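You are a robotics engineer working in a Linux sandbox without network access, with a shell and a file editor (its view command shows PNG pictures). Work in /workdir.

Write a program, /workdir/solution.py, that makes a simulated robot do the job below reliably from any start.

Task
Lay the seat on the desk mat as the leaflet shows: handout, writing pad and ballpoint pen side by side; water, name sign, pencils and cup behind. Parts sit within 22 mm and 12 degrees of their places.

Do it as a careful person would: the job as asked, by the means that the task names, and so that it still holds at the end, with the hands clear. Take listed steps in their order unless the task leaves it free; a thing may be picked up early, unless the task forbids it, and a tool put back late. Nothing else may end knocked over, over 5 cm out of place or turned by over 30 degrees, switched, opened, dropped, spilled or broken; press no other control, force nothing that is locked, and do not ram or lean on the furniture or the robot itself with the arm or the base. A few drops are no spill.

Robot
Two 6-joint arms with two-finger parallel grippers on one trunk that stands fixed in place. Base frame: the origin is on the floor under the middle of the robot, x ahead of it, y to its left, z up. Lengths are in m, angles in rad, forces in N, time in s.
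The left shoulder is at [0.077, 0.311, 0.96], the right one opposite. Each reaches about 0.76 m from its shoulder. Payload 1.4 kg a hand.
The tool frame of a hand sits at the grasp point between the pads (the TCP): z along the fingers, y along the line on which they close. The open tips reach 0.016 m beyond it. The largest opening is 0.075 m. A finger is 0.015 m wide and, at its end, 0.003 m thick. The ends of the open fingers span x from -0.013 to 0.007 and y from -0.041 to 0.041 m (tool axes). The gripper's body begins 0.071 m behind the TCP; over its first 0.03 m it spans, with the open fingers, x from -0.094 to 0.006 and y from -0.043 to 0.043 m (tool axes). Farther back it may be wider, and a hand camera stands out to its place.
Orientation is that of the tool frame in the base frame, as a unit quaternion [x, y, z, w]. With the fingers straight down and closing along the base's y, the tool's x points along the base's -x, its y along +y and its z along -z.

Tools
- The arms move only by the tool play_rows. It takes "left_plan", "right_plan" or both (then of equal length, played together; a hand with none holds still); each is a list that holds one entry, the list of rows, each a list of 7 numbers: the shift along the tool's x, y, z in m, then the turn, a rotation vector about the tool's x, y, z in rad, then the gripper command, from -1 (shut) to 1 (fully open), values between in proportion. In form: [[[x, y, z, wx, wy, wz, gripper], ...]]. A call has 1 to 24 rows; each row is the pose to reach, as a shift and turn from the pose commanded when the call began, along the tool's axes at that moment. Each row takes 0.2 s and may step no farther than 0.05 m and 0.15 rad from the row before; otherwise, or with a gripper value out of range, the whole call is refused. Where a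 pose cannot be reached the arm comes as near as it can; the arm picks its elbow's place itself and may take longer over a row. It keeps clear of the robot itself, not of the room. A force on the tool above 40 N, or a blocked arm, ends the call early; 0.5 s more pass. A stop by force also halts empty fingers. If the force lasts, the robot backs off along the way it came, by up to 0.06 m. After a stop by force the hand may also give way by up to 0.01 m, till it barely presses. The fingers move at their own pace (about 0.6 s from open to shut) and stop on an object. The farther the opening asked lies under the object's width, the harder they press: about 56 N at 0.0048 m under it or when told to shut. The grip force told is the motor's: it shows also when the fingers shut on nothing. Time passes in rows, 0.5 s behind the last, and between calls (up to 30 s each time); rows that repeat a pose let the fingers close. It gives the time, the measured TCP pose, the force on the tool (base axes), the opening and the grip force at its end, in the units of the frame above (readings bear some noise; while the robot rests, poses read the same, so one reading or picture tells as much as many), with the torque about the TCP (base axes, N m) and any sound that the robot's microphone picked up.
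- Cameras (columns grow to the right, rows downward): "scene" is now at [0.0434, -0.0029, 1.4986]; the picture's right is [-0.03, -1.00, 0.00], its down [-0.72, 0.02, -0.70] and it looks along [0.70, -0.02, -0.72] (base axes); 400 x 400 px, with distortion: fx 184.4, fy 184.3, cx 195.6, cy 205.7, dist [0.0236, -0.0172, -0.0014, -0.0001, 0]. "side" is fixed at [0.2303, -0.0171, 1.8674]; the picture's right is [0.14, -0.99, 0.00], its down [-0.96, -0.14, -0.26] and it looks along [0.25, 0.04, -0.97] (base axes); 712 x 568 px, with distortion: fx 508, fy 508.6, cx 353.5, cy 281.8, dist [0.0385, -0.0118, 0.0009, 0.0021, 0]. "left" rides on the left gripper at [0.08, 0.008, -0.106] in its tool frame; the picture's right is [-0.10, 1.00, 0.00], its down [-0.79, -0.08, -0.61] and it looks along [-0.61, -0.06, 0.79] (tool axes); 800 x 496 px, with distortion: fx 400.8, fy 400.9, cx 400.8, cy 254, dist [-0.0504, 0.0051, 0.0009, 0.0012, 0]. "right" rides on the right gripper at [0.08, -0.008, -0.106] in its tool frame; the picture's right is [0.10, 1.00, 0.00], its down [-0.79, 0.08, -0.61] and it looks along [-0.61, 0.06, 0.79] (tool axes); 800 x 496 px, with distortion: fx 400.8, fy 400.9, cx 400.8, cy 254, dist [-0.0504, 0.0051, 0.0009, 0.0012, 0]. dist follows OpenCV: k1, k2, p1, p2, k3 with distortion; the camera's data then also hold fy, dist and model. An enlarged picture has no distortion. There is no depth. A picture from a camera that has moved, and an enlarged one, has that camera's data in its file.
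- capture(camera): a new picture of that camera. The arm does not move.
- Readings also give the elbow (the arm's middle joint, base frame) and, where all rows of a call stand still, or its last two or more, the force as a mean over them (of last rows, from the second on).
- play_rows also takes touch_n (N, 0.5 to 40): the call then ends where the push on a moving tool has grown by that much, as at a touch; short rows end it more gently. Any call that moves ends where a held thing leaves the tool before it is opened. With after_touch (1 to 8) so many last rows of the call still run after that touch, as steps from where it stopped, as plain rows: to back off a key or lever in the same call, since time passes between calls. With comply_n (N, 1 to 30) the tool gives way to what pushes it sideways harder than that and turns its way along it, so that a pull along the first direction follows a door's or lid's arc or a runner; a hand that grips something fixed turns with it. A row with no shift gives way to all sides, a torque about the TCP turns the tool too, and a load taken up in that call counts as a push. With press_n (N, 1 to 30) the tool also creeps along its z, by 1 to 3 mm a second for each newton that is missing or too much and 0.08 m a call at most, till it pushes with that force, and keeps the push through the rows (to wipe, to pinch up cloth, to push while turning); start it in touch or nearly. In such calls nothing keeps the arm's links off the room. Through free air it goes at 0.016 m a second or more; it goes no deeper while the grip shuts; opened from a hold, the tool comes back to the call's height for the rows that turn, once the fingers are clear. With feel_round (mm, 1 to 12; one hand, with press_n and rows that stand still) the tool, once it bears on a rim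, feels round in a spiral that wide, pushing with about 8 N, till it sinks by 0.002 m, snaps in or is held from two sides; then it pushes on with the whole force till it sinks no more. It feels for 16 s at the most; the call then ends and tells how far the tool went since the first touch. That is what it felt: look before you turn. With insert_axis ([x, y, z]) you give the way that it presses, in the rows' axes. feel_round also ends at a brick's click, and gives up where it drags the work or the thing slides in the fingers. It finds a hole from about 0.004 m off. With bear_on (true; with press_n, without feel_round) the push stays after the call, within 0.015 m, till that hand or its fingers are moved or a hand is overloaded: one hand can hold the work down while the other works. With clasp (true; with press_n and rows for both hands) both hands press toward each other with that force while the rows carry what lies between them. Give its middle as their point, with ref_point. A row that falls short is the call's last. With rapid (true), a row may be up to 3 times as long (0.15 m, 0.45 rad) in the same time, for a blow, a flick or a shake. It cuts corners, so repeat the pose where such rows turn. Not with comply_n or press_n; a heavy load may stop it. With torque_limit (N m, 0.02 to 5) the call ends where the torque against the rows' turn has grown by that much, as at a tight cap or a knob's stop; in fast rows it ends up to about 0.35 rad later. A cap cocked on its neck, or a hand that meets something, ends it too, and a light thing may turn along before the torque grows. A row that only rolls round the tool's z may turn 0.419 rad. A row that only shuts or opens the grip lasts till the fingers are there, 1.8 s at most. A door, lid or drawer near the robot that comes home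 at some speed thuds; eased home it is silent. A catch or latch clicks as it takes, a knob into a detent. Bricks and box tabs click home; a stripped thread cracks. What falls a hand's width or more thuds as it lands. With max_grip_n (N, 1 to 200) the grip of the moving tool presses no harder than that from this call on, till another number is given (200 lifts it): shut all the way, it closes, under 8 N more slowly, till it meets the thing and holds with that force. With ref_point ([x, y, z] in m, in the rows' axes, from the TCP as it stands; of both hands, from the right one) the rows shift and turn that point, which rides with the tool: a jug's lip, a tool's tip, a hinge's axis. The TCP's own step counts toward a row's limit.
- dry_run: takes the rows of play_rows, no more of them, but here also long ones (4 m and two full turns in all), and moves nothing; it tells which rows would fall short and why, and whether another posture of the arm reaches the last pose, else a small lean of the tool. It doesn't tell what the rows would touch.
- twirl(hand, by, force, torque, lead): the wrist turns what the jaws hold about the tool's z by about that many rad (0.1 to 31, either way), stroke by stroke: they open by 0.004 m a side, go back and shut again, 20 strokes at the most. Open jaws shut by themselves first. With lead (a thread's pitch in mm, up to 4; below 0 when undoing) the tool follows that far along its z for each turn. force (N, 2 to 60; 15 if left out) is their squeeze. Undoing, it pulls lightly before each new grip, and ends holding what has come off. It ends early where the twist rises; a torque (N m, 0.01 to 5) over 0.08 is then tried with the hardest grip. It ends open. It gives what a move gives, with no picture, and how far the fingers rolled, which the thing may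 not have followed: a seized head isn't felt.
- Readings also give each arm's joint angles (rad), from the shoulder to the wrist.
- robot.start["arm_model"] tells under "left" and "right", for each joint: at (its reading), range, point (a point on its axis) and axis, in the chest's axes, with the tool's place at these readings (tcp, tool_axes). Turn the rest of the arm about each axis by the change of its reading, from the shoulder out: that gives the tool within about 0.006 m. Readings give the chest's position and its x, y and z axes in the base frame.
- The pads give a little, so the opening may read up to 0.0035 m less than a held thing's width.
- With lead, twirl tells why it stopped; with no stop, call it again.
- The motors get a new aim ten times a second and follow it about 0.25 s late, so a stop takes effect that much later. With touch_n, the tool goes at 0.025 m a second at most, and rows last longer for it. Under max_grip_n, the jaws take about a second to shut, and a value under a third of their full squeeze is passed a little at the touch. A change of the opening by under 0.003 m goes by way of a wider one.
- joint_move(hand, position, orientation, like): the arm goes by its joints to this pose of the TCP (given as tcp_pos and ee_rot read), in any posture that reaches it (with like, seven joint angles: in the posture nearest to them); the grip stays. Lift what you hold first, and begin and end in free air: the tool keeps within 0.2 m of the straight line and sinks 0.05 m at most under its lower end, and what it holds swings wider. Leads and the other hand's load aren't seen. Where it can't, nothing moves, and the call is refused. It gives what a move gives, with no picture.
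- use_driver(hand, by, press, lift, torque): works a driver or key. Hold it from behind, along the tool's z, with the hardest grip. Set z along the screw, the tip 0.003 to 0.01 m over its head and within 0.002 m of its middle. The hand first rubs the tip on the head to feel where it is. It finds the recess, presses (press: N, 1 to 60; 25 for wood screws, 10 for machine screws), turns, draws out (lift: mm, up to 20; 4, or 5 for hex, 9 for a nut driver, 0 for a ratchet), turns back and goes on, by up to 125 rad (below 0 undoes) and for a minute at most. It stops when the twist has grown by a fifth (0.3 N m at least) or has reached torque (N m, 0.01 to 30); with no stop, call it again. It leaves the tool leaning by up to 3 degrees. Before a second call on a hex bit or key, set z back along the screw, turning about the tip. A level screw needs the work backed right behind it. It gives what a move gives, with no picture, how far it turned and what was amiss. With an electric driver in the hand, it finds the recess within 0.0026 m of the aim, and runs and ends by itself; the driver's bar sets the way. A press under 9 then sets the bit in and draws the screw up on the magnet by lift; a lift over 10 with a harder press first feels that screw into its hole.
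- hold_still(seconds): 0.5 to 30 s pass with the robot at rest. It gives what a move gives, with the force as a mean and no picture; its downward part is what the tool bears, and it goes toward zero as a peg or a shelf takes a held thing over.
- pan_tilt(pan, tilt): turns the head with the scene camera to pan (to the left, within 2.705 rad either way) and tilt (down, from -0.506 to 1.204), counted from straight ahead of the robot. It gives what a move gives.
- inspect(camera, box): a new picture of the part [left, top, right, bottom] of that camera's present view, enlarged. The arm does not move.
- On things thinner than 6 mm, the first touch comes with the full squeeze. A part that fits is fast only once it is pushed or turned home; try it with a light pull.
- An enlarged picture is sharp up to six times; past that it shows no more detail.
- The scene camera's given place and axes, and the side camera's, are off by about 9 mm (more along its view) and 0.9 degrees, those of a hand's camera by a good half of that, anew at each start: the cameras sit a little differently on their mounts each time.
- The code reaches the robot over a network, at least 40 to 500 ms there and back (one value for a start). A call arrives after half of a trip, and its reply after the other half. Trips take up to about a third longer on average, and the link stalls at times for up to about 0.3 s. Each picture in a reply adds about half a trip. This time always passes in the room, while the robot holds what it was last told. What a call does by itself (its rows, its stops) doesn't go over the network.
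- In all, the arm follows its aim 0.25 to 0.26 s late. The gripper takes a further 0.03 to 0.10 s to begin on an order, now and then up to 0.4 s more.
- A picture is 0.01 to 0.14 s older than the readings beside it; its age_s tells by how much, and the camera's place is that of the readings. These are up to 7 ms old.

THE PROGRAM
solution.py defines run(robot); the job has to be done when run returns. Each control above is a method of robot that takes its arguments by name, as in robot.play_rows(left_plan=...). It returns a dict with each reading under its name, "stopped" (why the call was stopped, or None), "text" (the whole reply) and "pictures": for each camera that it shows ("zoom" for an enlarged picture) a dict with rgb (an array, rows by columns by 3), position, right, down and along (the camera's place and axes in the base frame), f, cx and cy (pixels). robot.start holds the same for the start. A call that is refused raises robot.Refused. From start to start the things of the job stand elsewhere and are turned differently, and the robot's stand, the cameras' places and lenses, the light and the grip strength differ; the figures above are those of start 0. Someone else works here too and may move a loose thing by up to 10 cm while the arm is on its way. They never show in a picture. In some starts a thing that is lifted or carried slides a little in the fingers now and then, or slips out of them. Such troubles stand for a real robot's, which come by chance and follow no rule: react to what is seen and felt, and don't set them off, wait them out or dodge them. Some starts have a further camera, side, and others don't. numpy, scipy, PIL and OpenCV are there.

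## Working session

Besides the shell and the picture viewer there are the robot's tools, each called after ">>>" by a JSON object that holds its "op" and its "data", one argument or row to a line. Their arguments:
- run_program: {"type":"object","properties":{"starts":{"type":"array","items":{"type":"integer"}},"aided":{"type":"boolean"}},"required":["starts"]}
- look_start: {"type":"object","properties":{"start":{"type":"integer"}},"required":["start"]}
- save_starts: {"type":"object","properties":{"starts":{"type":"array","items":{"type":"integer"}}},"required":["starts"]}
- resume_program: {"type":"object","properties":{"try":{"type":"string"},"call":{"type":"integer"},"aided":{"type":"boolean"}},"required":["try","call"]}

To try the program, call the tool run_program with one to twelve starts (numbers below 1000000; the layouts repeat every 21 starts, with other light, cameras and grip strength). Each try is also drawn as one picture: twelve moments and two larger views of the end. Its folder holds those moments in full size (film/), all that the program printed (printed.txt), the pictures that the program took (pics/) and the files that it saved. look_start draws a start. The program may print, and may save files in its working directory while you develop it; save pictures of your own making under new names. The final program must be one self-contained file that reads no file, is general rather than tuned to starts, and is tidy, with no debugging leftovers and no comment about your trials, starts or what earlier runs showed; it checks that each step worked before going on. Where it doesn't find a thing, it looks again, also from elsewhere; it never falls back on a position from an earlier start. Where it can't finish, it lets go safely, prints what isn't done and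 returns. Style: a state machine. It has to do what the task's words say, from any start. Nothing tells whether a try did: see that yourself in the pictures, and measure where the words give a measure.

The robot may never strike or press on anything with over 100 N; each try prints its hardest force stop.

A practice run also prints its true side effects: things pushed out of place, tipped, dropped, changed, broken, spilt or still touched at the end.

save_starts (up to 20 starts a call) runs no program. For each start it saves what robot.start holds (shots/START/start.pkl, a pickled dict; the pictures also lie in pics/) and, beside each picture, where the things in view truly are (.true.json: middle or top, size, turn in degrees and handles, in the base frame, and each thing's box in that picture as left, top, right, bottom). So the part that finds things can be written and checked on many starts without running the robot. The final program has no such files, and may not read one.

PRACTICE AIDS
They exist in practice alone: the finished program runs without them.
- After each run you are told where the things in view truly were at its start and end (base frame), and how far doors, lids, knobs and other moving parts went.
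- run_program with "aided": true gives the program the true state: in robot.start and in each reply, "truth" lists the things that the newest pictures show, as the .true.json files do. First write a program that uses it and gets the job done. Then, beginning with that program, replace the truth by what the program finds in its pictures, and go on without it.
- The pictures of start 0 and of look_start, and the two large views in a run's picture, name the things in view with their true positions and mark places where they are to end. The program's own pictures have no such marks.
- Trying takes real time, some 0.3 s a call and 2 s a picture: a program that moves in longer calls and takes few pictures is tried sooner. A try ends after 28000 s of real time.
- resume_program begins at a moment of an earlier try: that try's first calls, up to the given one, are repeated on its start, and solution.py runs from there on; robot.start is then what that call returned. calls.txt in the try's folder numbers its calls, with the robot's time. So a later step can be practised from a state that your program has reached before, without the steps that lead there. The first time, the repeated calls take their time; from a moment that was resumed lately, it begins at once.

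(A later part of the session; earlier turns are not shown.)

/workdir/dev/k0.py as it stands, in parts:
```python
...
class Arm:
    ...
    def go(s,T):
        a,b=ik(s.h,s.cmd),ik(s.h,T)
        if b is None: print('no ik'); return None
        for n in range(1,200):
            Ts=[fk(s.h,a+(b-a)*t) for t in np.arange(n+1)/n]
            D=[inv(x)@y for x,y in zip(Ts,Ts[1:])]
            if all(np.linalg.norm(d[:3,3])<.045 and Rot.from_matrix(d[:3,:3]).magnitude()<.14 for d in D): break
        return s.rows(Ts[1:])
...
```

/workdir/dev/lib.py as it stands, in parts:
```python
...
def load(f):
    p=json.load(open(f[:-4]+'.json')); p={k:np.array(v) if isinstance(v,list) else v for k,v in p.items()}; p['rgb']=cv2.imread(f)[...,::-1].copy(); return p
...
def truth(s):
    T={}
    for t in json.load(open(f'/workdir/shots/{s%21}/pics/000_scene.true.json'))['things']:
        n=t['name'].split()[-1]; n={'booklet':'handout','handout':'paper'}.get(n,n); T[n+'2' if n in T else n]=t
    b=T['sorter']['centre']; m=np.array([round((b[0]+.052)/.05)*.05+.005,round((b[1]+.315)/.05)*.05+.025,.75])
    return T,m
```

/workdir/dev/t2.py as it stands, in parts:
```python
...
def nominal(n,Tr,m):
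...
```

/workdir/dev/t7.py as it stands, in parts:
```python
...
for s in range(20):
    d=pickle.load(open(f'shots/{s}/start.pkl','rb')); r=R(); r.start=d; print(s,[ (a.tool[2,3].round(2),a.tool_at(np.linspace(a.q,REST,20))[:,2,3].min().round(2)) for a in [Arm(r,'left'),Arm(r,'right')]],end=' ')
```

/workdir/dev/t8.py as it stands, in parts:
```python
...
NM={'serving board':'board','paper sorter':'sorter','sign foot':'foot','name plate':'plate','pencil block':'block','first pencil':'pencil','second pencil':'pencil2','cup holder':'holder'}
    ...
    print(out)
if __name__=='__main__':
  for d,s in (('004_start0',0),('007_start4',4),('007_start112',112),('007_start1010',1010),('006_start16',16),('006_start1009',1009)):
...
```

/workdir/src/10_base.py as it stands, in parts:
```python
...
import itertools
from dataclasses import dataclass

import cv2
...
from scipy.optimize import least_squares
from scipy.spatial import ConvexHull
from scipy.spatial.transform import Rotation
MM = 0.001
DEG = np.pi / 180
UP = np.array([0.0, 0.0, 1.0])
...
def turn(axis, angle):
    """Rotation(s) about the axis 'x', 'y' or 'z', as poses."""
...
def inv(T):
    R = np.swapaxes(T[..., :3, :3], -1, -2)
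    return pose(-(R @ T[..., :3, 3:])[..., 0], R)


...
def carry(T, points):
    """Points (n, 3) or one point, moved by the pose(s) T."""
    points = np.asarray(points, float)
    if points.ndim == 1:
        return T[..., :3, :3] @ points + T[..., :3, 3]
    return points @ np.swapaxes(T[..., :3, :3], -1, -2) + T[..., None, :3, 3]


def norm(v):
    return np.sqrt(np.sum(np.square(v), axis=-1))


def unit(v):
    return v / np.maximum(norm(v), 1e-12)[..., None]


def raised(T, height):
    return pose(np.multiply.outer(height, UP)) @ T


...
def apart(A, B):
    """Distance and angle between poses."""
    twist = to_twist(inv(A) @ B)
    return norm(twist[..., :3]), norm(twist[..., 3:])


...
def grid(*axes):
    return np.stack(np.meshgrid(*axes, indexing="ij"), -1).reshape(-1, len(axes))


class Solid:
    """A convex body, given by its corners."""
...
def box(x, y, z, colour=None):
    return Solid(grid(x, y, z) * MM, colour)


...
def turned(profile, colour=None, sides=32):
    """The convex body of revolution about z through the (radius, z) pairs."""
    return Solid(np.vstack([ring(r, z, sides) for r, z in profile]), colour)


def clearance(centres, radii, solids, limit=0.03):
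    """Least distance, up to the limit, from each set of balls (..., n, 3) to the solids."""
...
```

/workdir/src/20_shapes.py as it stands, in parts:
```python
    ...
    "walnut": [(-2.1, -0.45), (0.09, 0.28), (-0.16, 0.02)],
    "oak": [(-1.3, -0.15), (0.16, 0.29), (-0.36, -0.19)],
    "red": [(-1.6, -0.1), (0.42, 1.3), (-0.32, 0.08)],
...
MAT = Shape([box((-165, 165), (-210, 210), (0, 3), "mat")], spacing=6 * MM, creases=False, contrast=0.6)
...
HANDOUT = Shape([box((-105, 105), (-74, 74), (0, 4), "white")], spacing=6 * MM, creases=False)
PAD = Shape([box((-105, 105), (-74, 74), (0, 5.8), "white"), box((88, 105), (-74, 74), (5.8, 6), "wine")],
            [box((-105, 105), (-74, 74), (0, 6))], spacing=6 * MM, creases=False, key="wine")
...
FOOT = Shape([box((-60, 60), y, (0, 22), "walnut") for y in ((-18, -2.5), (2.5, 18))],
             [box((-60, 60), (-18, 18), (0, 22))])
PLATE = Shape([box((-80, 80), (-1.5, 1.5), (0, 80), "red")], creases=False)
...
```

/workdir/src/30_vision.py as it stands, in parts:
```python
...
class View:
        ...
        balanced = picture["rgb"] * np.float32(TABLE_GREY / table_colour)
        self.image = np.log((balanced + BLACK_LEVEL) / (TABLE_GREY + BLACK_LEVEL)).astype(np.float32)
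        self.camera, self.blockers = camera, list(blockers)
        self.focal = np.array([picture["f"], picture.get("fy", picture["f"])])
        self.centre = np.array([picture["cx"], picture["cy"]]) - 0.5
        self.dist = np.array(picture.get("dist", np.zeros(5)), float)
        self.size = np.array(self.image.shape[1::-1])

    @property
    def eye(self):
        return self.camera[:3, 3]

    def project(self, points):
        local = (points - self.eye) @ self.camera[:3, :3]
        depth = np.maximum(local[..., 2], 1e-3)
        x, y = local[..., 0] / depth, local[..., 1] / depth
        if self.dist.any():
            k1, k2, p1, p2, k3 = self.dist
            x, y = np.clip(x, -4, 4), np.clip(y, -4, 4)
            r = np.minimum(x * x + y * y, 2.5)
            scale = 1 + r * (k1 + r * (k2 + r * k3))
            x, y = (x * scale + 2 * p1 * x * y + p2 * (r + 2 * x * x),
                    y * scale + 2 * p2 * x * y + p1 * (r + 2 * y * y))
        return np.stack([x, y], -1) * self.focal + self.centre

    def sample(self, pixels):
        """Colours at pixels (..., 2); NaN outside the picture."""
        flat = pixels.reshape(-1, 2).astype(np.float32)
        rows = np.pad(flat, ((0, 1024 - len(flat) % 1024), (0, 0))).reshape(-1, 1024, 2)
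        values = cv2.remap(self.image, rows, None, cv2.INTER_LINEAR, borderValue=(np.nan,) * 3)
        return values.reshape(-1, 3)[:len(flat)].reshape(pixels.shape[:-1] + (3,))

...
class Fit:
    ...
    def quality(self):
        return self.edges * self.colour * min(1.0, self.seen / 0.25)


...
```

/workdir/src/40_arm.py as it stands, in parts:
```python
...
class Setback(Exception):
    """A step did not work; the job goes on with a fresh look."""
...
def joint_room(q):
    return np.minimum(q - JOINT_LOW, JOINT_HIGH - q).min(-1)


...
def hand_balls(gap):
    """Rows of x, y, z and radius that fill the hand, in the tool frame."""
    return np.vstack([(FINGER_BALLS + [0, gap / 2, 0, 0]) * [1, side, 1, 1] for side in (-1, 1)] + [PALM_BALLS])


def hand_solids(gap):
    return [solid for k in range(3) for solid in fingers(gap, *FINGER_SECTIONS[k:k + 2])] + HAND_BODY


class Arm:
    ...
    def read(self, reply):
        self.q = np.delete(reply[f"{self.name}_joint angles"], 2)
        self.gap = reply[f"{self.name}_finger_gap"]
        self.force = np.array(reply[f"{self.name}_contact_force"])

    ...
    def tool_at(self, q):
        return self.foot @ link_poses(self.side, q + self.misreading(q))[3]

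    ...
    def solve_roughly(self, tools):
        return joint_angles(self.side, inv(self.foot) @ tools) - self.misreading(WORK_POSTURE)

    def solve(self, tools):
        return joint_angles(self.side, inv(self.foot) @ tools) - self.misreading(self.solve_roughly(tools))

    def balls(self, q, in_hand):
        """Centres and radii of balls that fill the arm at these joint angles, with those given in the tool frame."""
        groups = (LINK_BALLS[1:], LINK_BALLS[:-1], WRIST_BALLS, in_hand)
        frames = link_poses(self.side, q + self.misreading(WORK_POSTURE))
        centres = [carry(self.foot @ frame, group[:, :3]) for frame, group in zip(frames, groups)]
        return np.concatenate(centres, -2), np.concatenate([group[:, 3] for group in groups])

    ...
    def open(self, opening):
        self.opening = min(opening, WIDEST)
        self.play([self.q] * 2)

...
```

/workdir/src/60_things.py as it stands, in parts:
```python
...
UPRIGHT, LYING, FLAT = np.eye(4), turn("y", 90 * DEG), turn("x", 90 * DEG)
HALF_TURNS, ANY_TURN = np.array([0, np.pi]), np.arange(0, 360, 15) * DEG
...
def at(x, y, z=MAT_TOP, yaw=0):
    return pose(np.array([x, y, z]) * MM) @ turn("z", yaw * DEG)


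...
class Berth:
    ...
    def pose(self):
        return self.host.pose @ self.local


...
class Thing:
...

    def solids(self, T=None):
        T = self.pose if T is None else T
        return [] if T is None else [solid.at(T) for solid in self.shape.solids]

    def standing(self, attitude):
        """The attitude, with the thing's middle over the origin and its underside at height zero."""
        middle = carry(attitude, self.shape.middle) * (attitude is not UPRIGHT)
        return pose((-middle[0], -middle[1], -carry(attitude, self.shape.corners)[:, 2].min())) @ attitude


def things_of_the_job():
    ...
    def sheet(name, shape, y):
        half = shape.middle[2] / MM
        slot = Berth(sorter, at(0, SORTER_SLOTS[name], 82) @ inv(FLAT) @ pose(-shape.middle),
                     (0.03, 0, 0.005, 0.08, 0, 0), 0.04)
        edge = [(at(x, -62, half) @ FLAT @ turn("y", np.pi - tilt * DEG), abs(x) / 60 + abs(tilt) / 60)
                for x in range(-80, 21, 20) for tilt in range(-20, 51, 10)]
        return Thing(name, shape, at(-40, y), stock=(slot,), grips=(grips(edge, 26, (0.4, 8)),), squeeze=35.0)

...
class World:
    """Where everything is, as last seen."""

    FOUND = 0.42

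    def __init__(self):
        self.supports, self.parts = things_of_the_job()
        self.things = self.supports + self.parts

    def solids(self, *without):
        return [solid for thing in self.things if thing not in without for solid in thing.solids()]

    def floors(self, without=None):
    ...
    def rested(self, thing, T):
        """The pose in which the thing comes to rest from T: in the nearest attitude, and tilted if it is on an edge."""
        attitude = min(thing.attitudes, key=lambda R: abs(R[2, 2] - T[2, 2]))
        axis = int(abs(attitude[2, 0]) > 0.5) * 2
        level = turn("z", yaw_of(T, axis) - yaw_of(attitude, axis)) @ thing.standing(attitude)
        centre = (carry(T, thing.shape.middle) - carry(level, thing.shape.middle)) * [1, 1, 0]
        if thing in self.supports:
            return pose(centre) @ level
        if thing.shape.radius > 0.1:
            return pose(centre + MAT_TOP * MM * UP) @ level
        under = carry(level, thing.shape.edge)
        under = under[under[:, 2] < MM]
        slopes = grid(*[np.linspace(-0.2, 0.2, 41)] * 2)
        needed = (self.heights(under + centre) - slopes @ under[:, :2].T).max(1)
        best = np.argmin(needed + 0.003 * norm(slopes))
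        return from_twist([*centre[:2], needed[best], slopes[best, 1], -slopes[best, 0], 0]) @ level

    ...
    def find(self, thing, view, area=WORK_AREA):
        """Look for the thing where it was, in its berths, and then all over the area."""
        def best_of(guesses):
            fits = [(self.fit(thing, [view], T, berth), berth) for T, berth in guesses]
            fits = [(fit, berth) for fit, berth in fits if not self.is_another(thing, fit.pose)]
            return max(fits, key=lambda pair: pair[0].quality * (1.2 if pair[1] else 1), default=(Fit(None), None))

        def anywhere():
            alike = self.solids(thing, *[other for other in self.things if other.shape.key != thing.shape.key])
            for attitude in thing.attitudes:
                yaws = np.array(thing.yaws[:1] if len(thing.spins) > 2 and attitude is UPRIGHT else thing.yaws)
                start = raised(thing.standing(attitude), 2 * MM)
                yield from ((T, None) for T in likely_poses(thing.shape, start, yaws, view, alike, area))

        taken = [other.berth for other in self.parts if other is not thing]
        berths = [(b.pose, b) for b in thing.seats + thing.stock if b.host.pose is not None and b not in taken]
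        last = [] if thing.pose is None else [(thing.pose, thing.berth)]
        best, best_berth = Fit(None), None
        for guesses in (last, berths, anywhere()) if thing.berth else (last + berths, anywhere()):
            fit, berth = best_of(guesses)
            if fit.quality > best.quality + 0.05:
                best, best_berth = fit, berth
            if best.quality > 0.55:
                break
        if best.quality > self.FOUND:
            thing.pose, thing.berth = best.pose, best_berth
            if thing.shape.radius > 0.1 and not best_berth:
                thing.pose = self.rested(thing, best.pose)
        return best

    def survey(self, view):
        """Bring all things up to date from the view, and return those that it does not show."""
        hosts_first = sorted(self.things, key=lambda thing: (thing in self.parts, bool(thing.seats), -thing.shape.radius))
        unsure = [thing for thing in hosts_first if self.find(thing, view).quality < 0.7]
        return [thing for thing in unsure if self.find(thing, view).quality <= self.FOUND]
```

```bash
cd /workdir && python - <<'E'
s=open('src/60_things.py').read()
s=s.replace("FOUND = 0.42","FOUND = 0.55").replace("if best.quality > 0.55:","if best.quality > 0.66:").replace("view).quality < 0.7]","view).quality < 0.75]").replace("(1.2 if pair[1] else 1)","(1.15 if pair[1] else 1)")
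s=s.replace('''        return [solid for thing in self.things if thing not in without for solid in thing.solids()]
''','''        """The bulk of all other things; one that has not been seen may still be in its stock."""
        solids = []
        for thing in (thing for thing in self.things if thing not in without):
            presumed = [berth.pose for berth in thing.stock if berth.host.pose is not None and len(thing.stock) == 1]
            solids += [solid for T in (presumed if thing.pose is None else [thing.pose]) for solid in thing.solids(T)]
        return solids
''')
s=s.replace("(at(x, -62, half)","(at(x, -68, half)")
s=s.replace('''    def solids(self, T=None):''','''    @property
    def is_sheet(self):
        return self.shape in (HANDOUT, PAD)

    @property
    def final_pose(self):
        return self.seats[0].host.place @ self.seats[0].local if self.seats else self.place

    def misplacement(self):
        """How far the thing is from its place on the mat, and by how much it is turned."""
        shift = norm((self.middle - carry(self.place, self.shape.middle))[:2])
        if len(self.spins) > 2 or self.attitudes[0] is LYING:
            return shift, np.arccos(np.clip(self.pose[:3, 2] @ self.place[:3, 2], -1, 1))
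        return shift, apart(self.pose, self.place @ turn("z", np.array(self.spins)))[1].min()

    def solids(self, T=None):''')
s=s.replace("        if thing.shape.radius > 0.1:\n            return pose(centre + MAT","        if thing.is_sheet:\n            return pose(centre + MAT").replace("if thing.shape.radius > 0.1 and not best_berth:","if thing.is_sheet and not best_berth:")
open('src/60_things.py','w').write(s)
s=open('src/20_shapes.py').read().replace('"oak": [(-1.3, -0.15), (0.16, 0.29), (-0.36, -0.19)]','"oak": [(-1.9, -0.05), (0.13, 0.29), (-0.36, -0.13)]'); open('src/20_shapes.py','w').write(s)
s=open('src/30_vision.py').read().replace("self.edges * self.colour * min","self.edges * np.sqrt(self.colour) * min"); open('src/30_vision.py','w').write(s)
s=open('src/10_base.py').read().replace("from dataclasses import dataclass\n","from dataclasses import dataclass, replace\nfrom enum import Enum, auto\n").replace("from scipy.spatial import ConvexHull","from scipy.sparse.csgraph import dijkstra\nfrom scipy.spatial import ConvexHull"); open('src/10_base.py','w').write(s)
E
cat > src/70_planner.py <<'E'
# ---------------------------------------------------------------- planning

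TABLE = box((-215, 700), (-1200, 440), (-60, 0))
# The arms keep out of the room behind the mat, where the leaflet leans, and beyond the table's end.
KEEP_OUT = [Solid(np.array([(x, y, z) for y in (-130, 340) for x, z in ((208, 0), (290, 300), (600, 0), (600, 300))]) * MM),
            box((330, 700), (-1200, -130), (0, 130)), box((20, 600), (455, 900), (-300, 270))]
ROBOT_BODY = [box((-200, 145), (-400, 400), (700, 895)), box((-60, 70), (-55, 55), (895, 1600))]
FINGER_COUNT = 2 * len(FINGER_BALLS)
LAY_ANGLE, SHED_ANGLE = 25 * DEG, 42 * DEG
MOVE_COST, BLOCKER_COST = 4.0, 7.0


class Kind(Enum):
    HERE = auto()
    PLACE = auto()
    ASIDE = auto()
    AIR = auto()


@dataclass(eq=False)
class Stop:
    """A pose at which a thing may be taken or let go."""
    kind: Kind
    pose: np.ndarray
    cost: float = 0.0
    berth: Berth = None

    @property
    def lift(self):
        return 0.02 + (self.berth.depth if self.berth else 0.01)


@dataclass(eq=False)
class Move:
    """One arm takes a thing from start to end; hold is the tool's pose in the thing's frame."""
    thing: Thing
    arm: Arm
    grips: Grips
    hold: np.ndarray
    start: Stop
    end: Stop
    blockers: list

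    @property
    def release(self):
        return min(self.grips.width[1] + 7 * MM, WIDEST)


def hovering(tools, distance=0.05):
    return pose(distance * unit(0.6 * UP - tools[..., :3, 2])) @ tools


def tipped_up(sheet_pose, angle):
    """A flat sheet's pose once its right edge is lifted."""
    edge = pose((0, HANDOUT.corners[:, 1].max(), 0))
    return sheet_pose @ edge @ turn("x", -angle) @ inv(edge)


def shedding(sheet_pose, tools):
    """The poses in which the open hand lowers a tipped-up sheet's edge on one finger and draws that finger out."""
    flat = tipped_up(sheet_pose, -LAY_ANGLE)
    steep = turn("x", LAY_ANGLE - SHED_ANGLE) @ inv(flat) @ tools
    tip = carry(steep, FINGER_BALLS[:2, :3] * [1, -1, 1] - [0, WIDEST / 2, 0])
    shift = np.stack([np.zeros(tip.shape[:-2]), HANDOUT.corners[:, 1].min() - tip[..., 1].max(-1),
                      6 * MM - tip[..., 2].min(-1)], -1)
    return [flat @ pose(shift + [0, under, 0]) @ steep for under in (10 * MM, -14 * MM)]


def reach_cost(q):
    room = joint_room(q)
    return np.where(room > 0.03, 20 * np.maximum(0.33 - room, 0) ** 2 + 0.1 * norm(q[..., 4:] - REST[4:]), np.inf)


def closeness_cost(gap, wanted=0.014):
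    return np.where(gap > 0.5 * MM, 2.5 * np.maximum(1 - gap / wanted, 0) ** 2, np.inf)


class Planner:
    """Chooses grips, stops and routes that the arms can reach without touching anything."""

    def __init__(self, world, arms, stand):
        self.world, self.arms, self.stand = world, arms, stand
        self.room = [TABLE, *MAT.solids, *KEEP_OUT, *(solid.at(stand) for solid in ROBOT_BODY)]
        self.random = np.random.default_rng(0)

    def obstacles(self, arm, *without):
        return self.room + self.world.solids(*without) + [s for a in self.arms if a is not arm for s in a.solids()]

    def pose_costs(self, arm, tools, opening, solids):
        """What it costs to have the tool at each pose; fingers may come as near to the floor as they like."""
        q = arm.solve_roughly(tools)
        cost = reach_cost(q)
        live = np.isfinite(cost)
        centres, radii = arm.balls(q[live], hand_balls(opening))
        is_finger = np.zeros(len(radii))
        is_finger[-FINGER_COUNT - len(PALM_BALLS):-len(PALM_BALLS)] = 1
        floors = [solid for solid in solids if solid.high[2] < 0.0105]
        if live.any():
            gap = np.minimum(clearance(centres, radii, [solid for solid in solids if solid not in floors]),
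                             clearance(centres, radii - 0.02 * is_finger, floors))
            cost[live] += closeness_cost(np.where(clearance(centres, radii, floors) > 0, gap, 0))
        return cost

    # ---- where a thing may go

    def places(self, thing):
        if thing.seats:
            taken = [other.berth for other in self.world.parts if other is not thing]
            return [Stop(Kind.PLACE, seat.pose, 0.0, seat) for seat in thing.seats
                    if seat not in taken and seat.host.pose is not None]
        if thing.shape is FOOT:
            return self.foot_places(thing)
        offsets = grid([0, -5, -9, -13], [0, -5, 5], [0] if len(thing.spins) > 2 or thing.is_sheet else [0, -4, 4])
        poses = [pose(thing.place[:3, 3]) @ at(x, y, 0, yaw) @ pose(rotation=thing.place[:3, :3]) for x, y, yaw in offsets]
        return [Stop(Kind.PLACE, tipped_up(T, LAY_ANGLE) if thing.is_sheet else T, norm(offset / [8, 8, 4]) ** 2)
                for T, offset in zip(poses, offsets)]

    def foot_places(self, foot):
        """Where the plate can be put in. That may ask for a turned foot, which is pushed square afterwards."""
        plate = next(part for part in self.world.parts if part.seats and part.seats[0].host is foot)
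        offsets = grid([0, -6, -12, 6, 11], [0, 7], np.arange(-12, 25, 3))
        stops = [Stop(Kind.PLACE, at(x - 55 * abs(np.sin(yaw * DEG)), y, 0) @ foot.place @ turn("z", yaw * DEG),
                      (x / 9) ** 2 + (y / 8) ** 2 + abs(yaw) / 6 + 2 * (abs(yaw) > 4)) for x, y, yaw in offsets]
        if plate.berth in plate.stock:
            way = [Stop(Kind.HERE, plate.pose), *self.meeting_points(plate),
                   *(Stop(Kind.PLACE, stop.pose @ plate.seats[0].local) for stop in stops)]
            search = WaySearch(self, plate, way, list(itertools.product(self.arms, plate.grips)), [])
            for index in range(1, len(way) - len(stops)):
                search.check(index)
            arrival = np.min([layer[0] for layer in search.layers()], 0)[-len(stops):]
            stops = [replace(stop, cost=stop.cost + min(cost, 60)) for stop, cost in zip(stops, arrival)]
        return stops

    def meeting_points(self, thing):
        """Where the plate, which cannot be set down on its way, may pass from one hand to the other."""
        points = grid([0.36, 0.43], [-0.04, 0.04], [0], [70, 90, 110]) if thing.shape is PLATE else []
        return [Stop(Kind.AIR, pose(carry(self.stand, point[:3]) * [1, 1, 0] + 0.15 * UP) @ turn("z", point[3] * DEG))
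                for point in points]

    def free_spots(self, thing, earlier, keep_clear):
        """Level spots on which the thing is out of the way, if it can be also of the parts to be laid before it."""
        if thing.is_sheet or thing.shape is PLATE:
            return []
        board = self.world.supports[0]
        points = [grid(np.arange(-0.135, 0.14, 0.027), np.arange(-0.18, 0.19, 0.03), [0]), self.world.bare_spots]
        if board.pose is not None:
            points.append(carry(board.pose, grid(np.arange(-0.12, 0.13, 0.02), [-0.03, -0.015, 0, 0.02], [0])))
        poses = []
        for attitude in thing.attitudes:
            if attitude is UPRIGHT or thing.pose[2, 2] < 0.5:
                yaws = np.zeros(1) if attitude is UPRIGHT and len(thing.spins) > 2 else ANY_TURN[:len(thing.yaws)]
                poses.append((pose(np.vstack(points))[:, None] @ turn("z", yaws) @ thing.standing(attitude)).reshape(-1, 4, 4))
        poses = np.vstack(poses)
        poses = poses[self.random.permutation(len(poses))[:4000]]
        cloud = carry(poses, thing.shape.cloud)
        heights = self.world.heights(cloud + 7 * MM * unit(cloud - cloud.mean(1, keepdims=True)))
        gap = clearance(cloud, 0, [solid for solid in self.world.solids(thing) if solid.high[2] > 0.0105], 0.06)
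        cost = closeness_cost(gap - 0.014, 0.046) + 0.3 * self.random.random(len(poses))
        cost += 12 * cloud[..., 2].max(1) * (heights[:, 0] > 0)
        for part in earlier:
            cost += 5 * np.clip(1.3 - clearance(cloud, 0, part.solids(part.final_pose), 0.04) / 0.03, 0, 1)
        usable = (np.ptp(heights, axis=1) < MM) & (clearance(cloud, 0, keep_clear) > 0.02) & np.isfinite(cost)
        usable &= norm((poses[:, :2, 3] - thing.final_pose[:2, 3])) > 0.045
        order = np.argsort(np.where(usable, cost, np.inf))[:usable.sum()]
        order = np.r_[order[:150], order[150::len(order) // 250 + 1]]
        return [Stop(Kind.ASIDE, raised(poses[k], heights[k, 0]), cost[k]) for k in order]

    def plan(self, thing, loose, earlier=(), keep_clear=(), held=None):
        """The first move on the best way to the thing's place, or None. With keep_clear, that move sets it aside."""
        here = Stop(Kind.HERE, thing.pose, berth=thing.berth)
        places = [] if keep_clear and thing.seats else self.places(thing)
        hands = [held] if held else list(itertools.product(self.arms, thing.grips))
        if not keep_clear:
            cost, move = WaySearch(self, thing, [here, *places], hands, loose, in_hand=bool(held)).best()
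            if move and cost - BLOCKER_COST * len(move.blockers) - min(stop.cost for stop in places) < 2.4 * MOVE_COST:
                return move
        stops = [here, *places, *self.meeting_points(thing), *self.free_spots(thing, earlier, keep_clear)]
        return WaySearch(self, thing, stops, hands, loose, bool(held), bool(keep_clear)).best()[1]

    # ---- how an arm gets there

    def route(self, arm, goal, in_hand, solids):
        """Joint angles to pass through, the last being the goal."""
        def gaps(q):
            return clearance(*arm.balls(q, in_hand), solids)

        def free(q):
            from_ends = norm((q[:, None] - ends) * JOINT_LEVERS)
            return gaps(q) >= np.minimum(margin, (end_gaps - 2 * MM + 0.08 * from_ends).min(1))

        ends = np.array([arm.q, goal])
        end_gaps = gaps(ends)
        above = arm.solve_roughly(raised(arm.tool_at(ends), np.array([[0.03], [0.07], [0.12], [0.18]]))).reshape(-1, 6)
        for margin, count in ((0.022, 60), (0.012, 160)):
            shares = np.clip(self.random.uniform(-0.3, 1.3, (count, 1)), 0, 1)
            noise = self.random.normal([0, -0.4, 0.1, 0, 0, 0], 0.3, (count, 6)) * self.random.uniform(0.2, 1.6, (count, 1))
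            nodes = np.clip(np.vstack([above, REST, arm.q + shares * (goal - arm.q) + noise]), JOINT_LOW + 0.05, JOINT_HIGH - 0.05)
            nodes = np.vstack([ends, nodes[free(nodes)]])
            lengths = norm((nodes[:, None] - nodes) * JOINT_LEVERS) + 0.03
            checked = np.zeros(lengths.shape, bool)
            for _ in range(500):
                before, way = dijkstra(lengths, indices=0, return_predecessors=True)[1], [1]
                if before[1] < 0:
                    break
                while way[0]:
                    way.insert(0, before[way[0]])
                for a, b in zip(way, way[1:]):
                    if not checked[a, b] and not free(np.linspace(nodes[a], nodes[b], int(lengths[a, b] / 0.008))).all():
                        lengths[a, b] = lengths[b, a] = np.inf
                        break
                    checked[a, b] = True
                else:
                    return nodes[way[1:]]
        raise Setback(f"no clear way for the {arm.name} arm")

    def viewpoints(self, arm, target, distances, lowest, off_centre):
        """Joint angles in free air from which the hand's camera looks at the target, and the camera's places."""
        count = 4000
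        tools = (pose(target) @ turn("z", self.random.uniform(-2.2, 2.2, count))
                 @ turn("y", np.pi - self.random.uniform(0.1, 1.15, count))
                 @ pose(-np.outer(self.random.uniform(*distances, count), UP)) @ turn("z", self.random.uniform(-0.8, 0.8, count))
                 @ turn("y", np.arccos(arm.mount[2, 2]) - off_centre) @ pose(-arm.mount[:3, 3]))
        q = arm.solve_roughly(tools)
        q = q[(joint_room(q) > 0.12) & (q[:, 1] > -0.6)]
        centres, radii = arm.balls(q, hand_balls(WIDEST))
        q = q[(clearance(centres, radii, self.obstacles(arm), 0.05) > 0.04) & ((centres[..., 2] - radii).min(1) > lowest)]
        return q, carry(arm.tool_at(q), arm.mount[:3, 3])


class WaySearch:
    """The cheapest chain of up to three moves from the first stop to a place.

    Each stop is at first judged by reach alone; it is checked for collisions once a best chain passes through it.
    """

    def __init__(self, planner, thing, stops, hands, loose, in_hand=False, aside=False):
        self.planner, self.thing, self.stops, self.hands, self.in_hand, self.aside = planner, thing, stops, hands, in_hand, aside
        self.loose = [other for other in loose if other is not thing]
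        self.spins = turn("z", np.array(thing.spins))[:, None]
        self.columns = [(arm, grips, k) for arm, grips in hands for k in range(len(grips.costs))]
        self.is_place = np.array([stop.kind is Kind.PLACE for stop in stops])
        self.checked = {}
        poses = np.array([stop.pose for stop in stops])
        self.table = np.hstack([self.reach(arm, grips, poses) for arm, grips in hands])
        if in_hand:
            self.table[0], self.checked[0] = 0, (np.zeros(1, int), np.zeros((1, len(self.loose)), bool))

    def level_jaws(self, poses, holds):
        """Round things are taken with the jaws about level."""
        slant = np.abs(np.tensordot(poses[..., 2, :3], holds[..., :3, 1], (-1, -1)))
        return slant < (0.22 if len(self.spins) > 2 else 2)

    def reach(self, arm, grips, poses):
        holds = self.spins @ grips.tools
        cost = np.full((len(poses), *holds.shape[:2]), np.inf)
        stop, spin, k = np.nonzero(self.level_jaws(poses, holds))
        cost[stop, spin, k] = reach_cost(arm.solve_roughly(poses[stop] @ holds[spin, k]))
        return cost.min(1)

    def stations(self, stop, grips, tools):
        """The poses and openings through which the hand goes at a stop."""
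        lifted = raised(tools, stop.lift), grips.width[1]
        if stop.kind is Kind.PLACE and self.thing.is_sheet:
            return [lifted] + [(T, WIDEST) for T in (tools, *shedding(stop.pose, tools))]
        opening = min(grips.width[1] + 7 * MM, WIDEST) if stop.kind is Kind.PLACE else grips.opening
        return [lifted] + [(hovering(tools, distance), opening) for distance in (0, 0.02, 0.05)]

    def judge(self, stop, arm, grips):
        """The cost of each spin and grip at the stop, and the loose things that would have to go first."""
        planner, holds = self.planner, self.spins @ grips.tools
        tools = stop.pose @ holds
        live = self.level_jaws(stop.pose, holds) & np.isfinite(reach_cost(arm.solve_roughly(tools)))
        live &= clearance(carry(holds, PALM_BALLS[:, :3]), PALM_BALLS[:, 3], self.thing.shape.solids) > 0
        costs, blocked = np.full(live.shape, np.inf), np.zeros((*live.shape, len(self.loose)), bool)
        if not live.any():
            return costs, blocked
        fixed = planner.obstacles(arm, self.thing, *self.loose)
        cost, gaps = 0, np.full((live.sum(), len(self.loose)), 0.03)
        for station, opening in self.stations(stop, grips, tools[live]):
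            cost = np.maximum(cost, planner.pose_costs(arm, station, opening, fixed))
            centres, radii = arm.balls(arm.solve_roughly(station), hand_balls(opening))
            for gap, other in zip(gaps.T, self.loose):
                np.minimum(gap, clearance(centres, radii, other.solids()), out=gap)
            if stop.kind is Kind.AIR:
                own_side = (arm.side * carry(inv(stop.pose), centres)[..., 0] - radii).min(1)
                cost = np.where(own_side > 2 * MM, cost, np.inf)
        if stop.kind is Kind.PLACE:
            flat = tipped_up(stop.pose, -LAY_ANGLE) if self.thing.is_sheet else stop.pose
            outline = carry(flat, self.thing.shape.edge)
            for other in planner.world.parts:
                if other in self.loose:
                    gap = gaps[:, self.loose.index(other)]
                    np.minimum(gap, clearance(outline, 4 * MM, other.solids()), out=gap)
                elif other is not self.thing and not stop.berth:
                    cost = cost + closeness_cost(clearance(outline, MM, other.solids()), 0.008)
        blocked[live] = gaps < 2 * MM
        costs[live] = cost + np.where(gaps < 2 * MM, BLOCKER_COST, closeness_cost(gaps)).sum(1)
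        return costs, blocked

    def check(self, index):
        costs, blocked = (np.concatenate(parts, 1) for parts in zip(*(self.judge(self.stops[index], *hand) for hand in self.hands)))
        spins, columns = costs.argmin(0), np.arange(costs.shape[1])
        self.table[index], self.checked[index] = costs[spins, columns], (spins, blocked[spins, columns])

    def layers(self):
        """For one, two and three moves: the cost of getting to each stop, the last grip, and where it was taken."""
        grip_costs = np.concatenate([grips.costs for _, grips in self.hands]) + MOVE_COST
        stop_costs = np.array([stop.cost for stop in self.stops])
        so_far, layers = np.where(np.arange(len(self.stops)) == 0, 0, np.inf), []
        for moves in range(1 if self.in_hand else 3):
            taking = so_far[:, None] + self.table
            leaving = taking.min(0) + grip_costs + self.table
            arrival = np.where(self.is_place & self.aside & (moves == 0), np.inf, leaving.min(1) + stop_costs)
            arrival[0] = np.inf
            layers.append((arrival, leaving.argmin(1), taking.argmin(0)))
            so_far = np.where(self.is_place, np.inf, arrival)
        return layers

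    def best(self):
        """The cost of the best chain and its first move."""
        unfinished = np.where(self.is_place, 0, 100 if self.aside or self.in_hand else np.inf)
        while True:
            layers = self.layers()
            totals = np.array([layer[0] + unfinished for layer in layers])
            if not np.isfinite(totals.min()):
                return np.inf, None
            last, index = np.unravel_index(totals.argmin(), totals.shape)
            way = [index]
            for _, columns, starts in layers[last::-1]:
                column = columns[way[0]]
                way.insert(0, starts[column])
            unchecked = [index for index in way if index not in self.checked]
            if not unchecked:
                return totals.min(), self.first_move(way[1], column)
            for index in unchecked:
                self.check(index)

    def first_move(self, index, column):
        arm, grips, k = self.columns[column]
        (taken, in_way), (left, on_spot) = ((self.spins[self.checked[i][0][column], 0], self.checked[i][1][column])
                                            for i in (0, index))
        end = replace(self.stops[index], pose=self.stops[index].pose @ left @ inv(taken))
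        return Move(self.thing, arm, grips, taken @ grips.tools[k], self.stops[0], end,
                    list(itertools.compress(self.loose, in_way | on_spot)))
E
python - <<'E'
s=open('/workdir/src/60_things.py').read()
s=s.replace("        self.things = self.supports + self.parts\n","        self.things = self.supports + self.parts\n        self.bare_spots = np.zeros((0, 3))\n")
s=s.replace('''        hosts_first = sorted''','''        spots = grid(np.arange(-0.14, 0.04, 0.03), np.arange(-0.6, -0.24, 0.03), [0])
        colours = view.sample(view.project(spots[:, None] + grid(*[np.linspace(-0.035, 0.035, 8)] * 2, [0])))
        self.bare_spots = spots[np.ptp(colours, axis=1).max(1) < 0.45]
        hosts_first = sorted''')
open('/workdir/src/60_things.py','w').write(s)
E
cat > dev/p1.py <<'E'
from t8 import *
class R: pass
def setup(s):
    r=R(); r.start=pickle.load(open(f'shots/{s}/start.pkl','rb')); Tr,m=truth(s); arms=[Arm(r,h) for h in('left','right')]; W=World()
    for a in arms: a.foot=pose(-m)@a.foot_on_robot; a.q=REST.copy()
    for t in W.things:
        n=NM.get(t.name,t.name); T=nominal(n,Tr,m)[1]
        if t.stock: t.berth=t.stock[n=='pencil2']; t.pose=t.berth.pose
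        else: t.pose=W.rested(t,T)
    W.bare_spots=grid(np.arange(-0.14, 0.04, 0.03), np.arange(-0.6, -0.48, 0.03), [0])
    return W,arms,Planner(W,arms,pose(-m)),m
def desc(T): return f'h{np.degrees(np.arctan2(-T[0,1],T[1,1])):.0f}t{np.degrees(np.arccos(-T[2,2])):.0f}'
if __name__=='__main__':
  for s in map(int,sys.argv[1:]):
    W,arms,P,m=setup(s); todo=list(W.parts); out=f'== {s} {m[:2]} '; t0=time.time()
    for it in range(30):
        if not todo: break
        t=todo[0]; loose=[p for p in todo if not p.berth]; mv=P.plan(t,loose); keep=[]
        while mv and mv.blockers:
            loose=[p for p in loose if p is not mv.thing]
            keep+=mv.thing.solids(mv.end.pose)+mv.thing.solids(mv.thing.final_pose)+[x.at(hovering(st.pose@mv.hold,d)) for st in (mv.start,mv.end) for d in (0,.05) for x in hand_solids(WIDEST)]
            t=mv.blockers[0]; mv=P.plan(t,loose,todo[:todo.index(t)],keep)
        n=NM.get(t.name,t.name)
        if not mv:
            out+=f'**{n} FAIL** '; t.pose=t.final_pose; t.berth=t.seats[0] if t.seats else None; todo.remove(t); continue
        a=mv.arm; A,B=mv.start.pose@mv.hold,mv.end.pose@mv.hold
        try:
            k=len(P.route(a,a.solve(hovering(A)),hand_balls(mv.grips.opening),P.obstacles(a))); a.q=a.solve(raised(A,mv.start.lift))
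            k=len(P.route(a,a.solve(raised(B,mv.end.lift)),np.vstack([hand_balls(mv.grips.width[1]),np.c_[carry(inv(mv.hold),t.shape.cloud),np.zeros(len(t.shape.cloud))]]),P.obstacles(a,t)))
        except Setback: k='NOROUTE'
        a.q=REST.copy(); t.pose,t.berth=mv.end.pose,mv.end.berth
        if t.is_sheet: t.pose=tipped_up(t.pose,-LAY_ANGLE)
        w=((t.pose[:2,3]-(t.place[:2,3] if mv.end.kind is Kind.PLACE and not t.seats else 0))*1e3).round().astype(int)
        out+=f'{n}:{a.name[0].upper()} {desc(A)}>{desc(B)}'+('' if mv.end.kind is Kind.PLACE else ' '+mv.end.kind.name)+(f' {w[0]},{w[1]}' if w.any() and not t.berth else '')+(f' y{np.degrees(t.misplacement()[1]):.0f}' if n=='foot' else '')+(f' {k}' if k=='NOROUTE' else '')+' | '
        if mv.end.kind is Kind.PLACE: todo.remove(t)
    print(out,round(time.time()-t0),'s')
E
python dev/p1.py 0 4 7
```

```text
== 0 [0.56 0.08] foot:L h-90t30>h-0t30 ASIDE 91,288 y90 | holder:L h68t0>h-15t0 ASIDE -69,295 | handout:R h-2t20>h-0t67 | block:L h-33t25>h-75t25 ASIDE -108,90 | pad:R h-2t20>h-0t67 | pen:L h3t35>h-0t35 | holder:L h30t10>h-60t10 ASIDE -81,-30 | foot:L h-0t50>h-72t50 -17,0 y18 | plate:R h-2t50>h90t50 AIR -195,-115 | plate:L h-90t60>h-72t60 | bottle:R h-22t40>h30t40 ASIDE 27,-60 | bottle:L h-30t50>h-0t50 | holder:R h75t20>h-30t20 ASIDE -110,-600 | block:L h15t55>h-0t55 | pencil:R h28t55>h30t55 | pencil2:R h-47t70>h-0t70 | holder:R h-30t40>h41t40 -9,-5 | cup:L h-42t70>h-19t65 |  10 s
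== 4 [ 0.41 -0.08] handout:R h-3t0>h-0t65 | pad:R h-3t10>h-0t65 | pen:L h1t5>h-30t5 ASIDE -88,155 | pen:R h-30t0>h-0t0 | holder:R h52t25>h-75t25 ASIDE -20,-600 | foot:L h-11t5>h87t5 -3,0 y3 | plate:R h-3t30>h87t30 | bottle:R h-0t50>h45t50 | block:R h25t5>h-90t5 | pencil:R h12t55>h15t55 | pencil2:R h-93t55>h-15t55 | holder:R h-0t10>h-60t10 | cup:R h66t40>h30t40 |  7 s
== 7 [0.46 0.08] holder:R h81t45>h30t45 ASIDE -80,-570 | handout:R h-1t10>h-0t65 | pad:R h-1t10>h-0t65 | pen:L h-0t20>h-0t20 | foot:L h-99t20>h90t20 y0 | plate:R h-1t30>h90t30 AIR -95,-35 | plate:L h-90t60>h-90t60 | bottle:R h-61t20>h-120t20 ASIDE 73,-542 | bottle:R h-120t0>h45t90 | block:R h-22t50>h90t50 -5,0 | pencil:L h-76t55>h-30t55 | pencil2:L h-61t60>h-15t60 | holder:R h-120t30>h75t30 | cup:L h79t55>h0t55 |  5 s
```

```bash
cd /workdir && (python dev/p1.py 1 2 3 5 6 8 9 10 > /tmp/a.txt 2>&1 &  python dev/p1.py 11 12 13 14 15 16 17 18 19 > /tmp/b.txt 2>&1; wait); cat /tmp/a.txt /tmp/b.txt | sed -E 's/(handout|pad):R [^|]*t6[0-9] \| /\1 /g; s/h-?[0-9]+t[0-9]+>//g'
```

```text
== 1 [0.46 0.03] holder:R h-60t45 ASIDE 40,-600 | handout block:R h30t20 ASIDE -81,120 | pad pen:L h-0t35 | foot:L h-93t45 -9,0 y3 | plate:R h90t30 AIR -95,15 | plate:L h-93t60 | bottle:L h-15t50 | block:R h90t50 | pencil:R h30t55 | pencil2:R h75t55 | holder:R h75t30 | cup:R h15t55 |  7 s
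== 2 [ 0.56 -0.03] foot:L h15t25 ASIDE 69,286 y75 | holder:R h-60t55 ASIDE -110,-600 | handout pad pen:L h-45t25 ASIDE -131,-10 | pen:R h-0t0 | foot:L h-69t50 -14,0 y21 | plate:R h90t50 AIR -195,-15 | plate:L h-69t60 | bottle:R h30t90 | block:R h-0t45 -5,0 | pencil:R h15t55 | pencil2:R h-15t60 | holder:R h-135t10 ASIDE -140,-600 | holder:R h45t40 -5,0 | cup:R h15t60 |  7 s
== 3 [0.51 0.03] foot:R h-0t30 ASIDE -110,-570 y90 | handout pad:R h-0t65 0,5 | cup:L h-30t20 ASIDE -81,90 | pen:L h-0t35 -5,5 | foot:R h78t50 -17,0 y12 | plate:R h78t60 | bottle:L h-15t80 | block:L h4t55 -5,-5 | pencil:R h19t55 | pencil2:R h-11t55 | **holder FAIL** cup:R h45t40 |  7 s
== 5 [ 0.51 -0.03] foot:R h-15t15 ASIDE -80,-540 y75 | handout block:R h-15t30 ASIDE 40,-600 | pad:R h-0t65 0,5 | **pen FAIL** foot:R h78t45 -17,0 y12 | plate:R h78t60 | bottle:R h45t70 -13,-5 | block:R h4t55 -5,-5 | pencil:R h19t55 | pencil2:R h-26t55 | holder:L h-75t50 ASIDE -27,-60 | holder:R h60t40 | cup:R h0t70 |  8 s
== 6 [ 0.51 -0.03] foot:R h-15t10 ASIDE -80,-540 y75 | holder:R h-60t30 ASIDE 40,-600 | handout bottle:R h-30t30 ASIDE 40,-510 | pad:R h-0t65 -13,0 | cup:L h-30t20 ASIDE -54,90 | pen:L h-4t50 0,5 | foot:R h78t45 -17,0 y12 | plate:R h78t60 | bottle:R h60t80 | block:R h4t50 -13,-5 | pencil:R h19t55 | pencil2:R h-11t55 | holder:R h-90t30 ASIDE 10,-570 | holder:R h75t50 | cup:R h45t45 |  8 s
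== 8 [0.46 0.12] handout foot:L h-105t0 ASIDE 108,120 y15 | pad pen:L h-0t10 | foot:L h93t15 -3,0 y3 | plate:R h90t30 AIR -95,-85 | plate:L h-87t50 | bottle:R h60t30 ASIDE -108,-30 | bottle:L h-0t30 | block:R h-105t0 ASIDE 40,-570 | block:R h-0t50 0,-5 | pencil:L h-30t55 | pencil2:L h-15t55 | holder:L h-75t0 ASIDE 0,-30 | holder:R h75t40 | cup:L h15t50 |  7 s
== 9 [ 0.56 -0.08] handout pad:R h-0t67 0,5 | pen:L h-0t35 ASIDE -98,0 | block:R h45t0 ASIDE -140,-510 | pen:R h-0t15 -5,0 | **foot FAIL** **plate FAIL** bottle:R h45t80 | block:R h-0t50 0,-5 | pencil:R h15t55 | pencil2:R h30t55 | holder:R h45t40 | cup:R h15t55 |  4 s
== 10 [0.56 0.08] holder:L h-0t30 ASIDE 89,308 | handout pad pen:L h-0t40 | **foot FAIL** **plate FAIL** bottle:L h-15t90 | block:R h-0t55 0,-5 | pencil:R h30t55 | pencil2:L h-15t70 | holder:L h-45t30 ASIDE 0,-60 | holder:R h60t55 | cup:L h-15t70 |  6 s
== 11 [0.51 0.08] holder:R h15t40 ASIDE -110,-600 | handout:R h-0t65 0,-5 | pad pen:L h-0t20 0,5 | foot:L h-78t45 -11,0 y12 | plate:R h90t40 AIR -145,-115 | plate:L h-78t60 | bottle:R h45t30 ASIDE -81,-30 | bottle:L h-0t30 | block:R h45t35 ASIDE 10,-600 | block:R h-0t45 0,-5 | pencil:R h30t55 | pencil2:R h30t55 | holder:R h75t50 | cup:L h-0t65 |  5 s
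== 12 [0.46 0.08] holder:R h30t45 ASIDE 10,-600 | handout pad pen:L h-0t15 | foot:L h90t20 y0 | plate:R h90t30 AIR -95,-35 | plate:L h-90t60 | bottle:R h45t70 -13,-5 | block:L h-0t40 -9,-5 | pencil:L h-30t60 | pencil2:L h-30t60 | holder:R h75t35 | cup:L h15t65 |  5 s
== 13 [ 0.46 -0.03] foot:R h-30t15 ASIDE -20,-570 y60 | handout pad pen:L h-4t45 -5,5 | holder:L h-60t25 ASIDE 0,-60 | foot:R h87t45 -9,0 y3 | plate:R h87t50 | bottle:R h45t60 | block:R h90t35 -5,0 | pencil:R h15t55 | pencil2:R h-30t55 | holder:R h75t30 | cup:R h30t45 |  8 s
== 14 [0.51 0.03] holder:R h45t50 ASIDE -50,-570 | handout pad:R h-0t71 0,5 | bottle:R h-15t30 ASIDE 40,-510 | cup:L h-45t20 ASIDE -54,-60 | pen:L h-0t45 | **foot FAIL** **plate FAIL** bottle:R h45t80 | cup:R h-15t20 ASIDE 40,-510 | block:R h-0t40 -9,-5 | pencil:R h30t55 | pencil2:R h75t55 | holder:R h75t50 | cup:R h30t45 |  11 s
== 15 [ 0.41 -0.03] foot:R h-45t10 ASIDE -140,-570 y45 | handout bottle:R h-45t30 ASIDE 10,-600 | block:R h15t5 ASIDE -20,-510 | pad pen:L h-0t40 0,5 | foot:R h90t35 y0 | plate:R h90t40 | bottle:R h45t50 | block:R h90t35 | pencil:R h30t55 | pencil2:R h75t55 | holder:R h-30t40 ASIDE -50,-570 | holder:R h-60t0 | cup:R h15t50 |  7 s
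== 16 [ 0.46 -0.03] foot:R h-30t35 ASIDE -140,-600 y60 | handout pad pen:L h-0t50 0,5 | foot:R h78t30 -17,0 y12 | plate:R h78t40 | holder:L h15t35 ASIDE -27,-60 | bottle:L h-15t60 | block:R h-0t20 0,-5 | pencil:R h15t55 | pencil2:R h-30t55 | holder:R h75t35 | cup:R h15t50 |  8 s
== 17 [0.51 0.03] handout:R h-0t65 0,5 | pad:R h-0t71 | pen:L h-0t45 | foot:L h-75t45 -14,0 y15 | plate:R h90t40 AIR -145,-65 | plate:L h-75t50 | holder:L h-0t35 ASIDE -81,90 | bottle:L h-15t60 | block:R h-0t45 0,-5 | pencil:R h30t55 | pencil2:R h60t55 | holder:R h75t50 | cup:R h15t60 |  7 s
== 18 [0.51 0.03] foot:L h-0t25 ASIDE 98,305 y90 | handout pad:R h-0t69 -9,0 | pen:L h4t40 -5,5 | foot:L h-75t45 -14,0 y15 | plate:R h90t50 AIR -145,-65 | plate:L h-75t50 | bottle:L h-15t60 | block:R h-0t45 0,-5 | pencil:R h30t55 | pencil2:R h60t55 | holder:L h-135t0 ASIDE -108,-30 | holder:R h60t35 | cup:R h30t70 |  5 s
== 19 [ 0.46 -0.03] holder:R h-45t45 ASIDE -110,-570 | handout:R h-0t65 -9,0 | pad cup:R h-15t55 ASIDE 40,-600 | pen:L h-0t50 | foot:L h-90t45 -6,0 y0 | plate:R h90t60 | bottle:R h45t60 | block:R h90t45 | pencil:R h15t55 | pencil2:R h-0t70 | holder:R h-60t20 -5,-5 | cup:R h15t25 |  4 s
```

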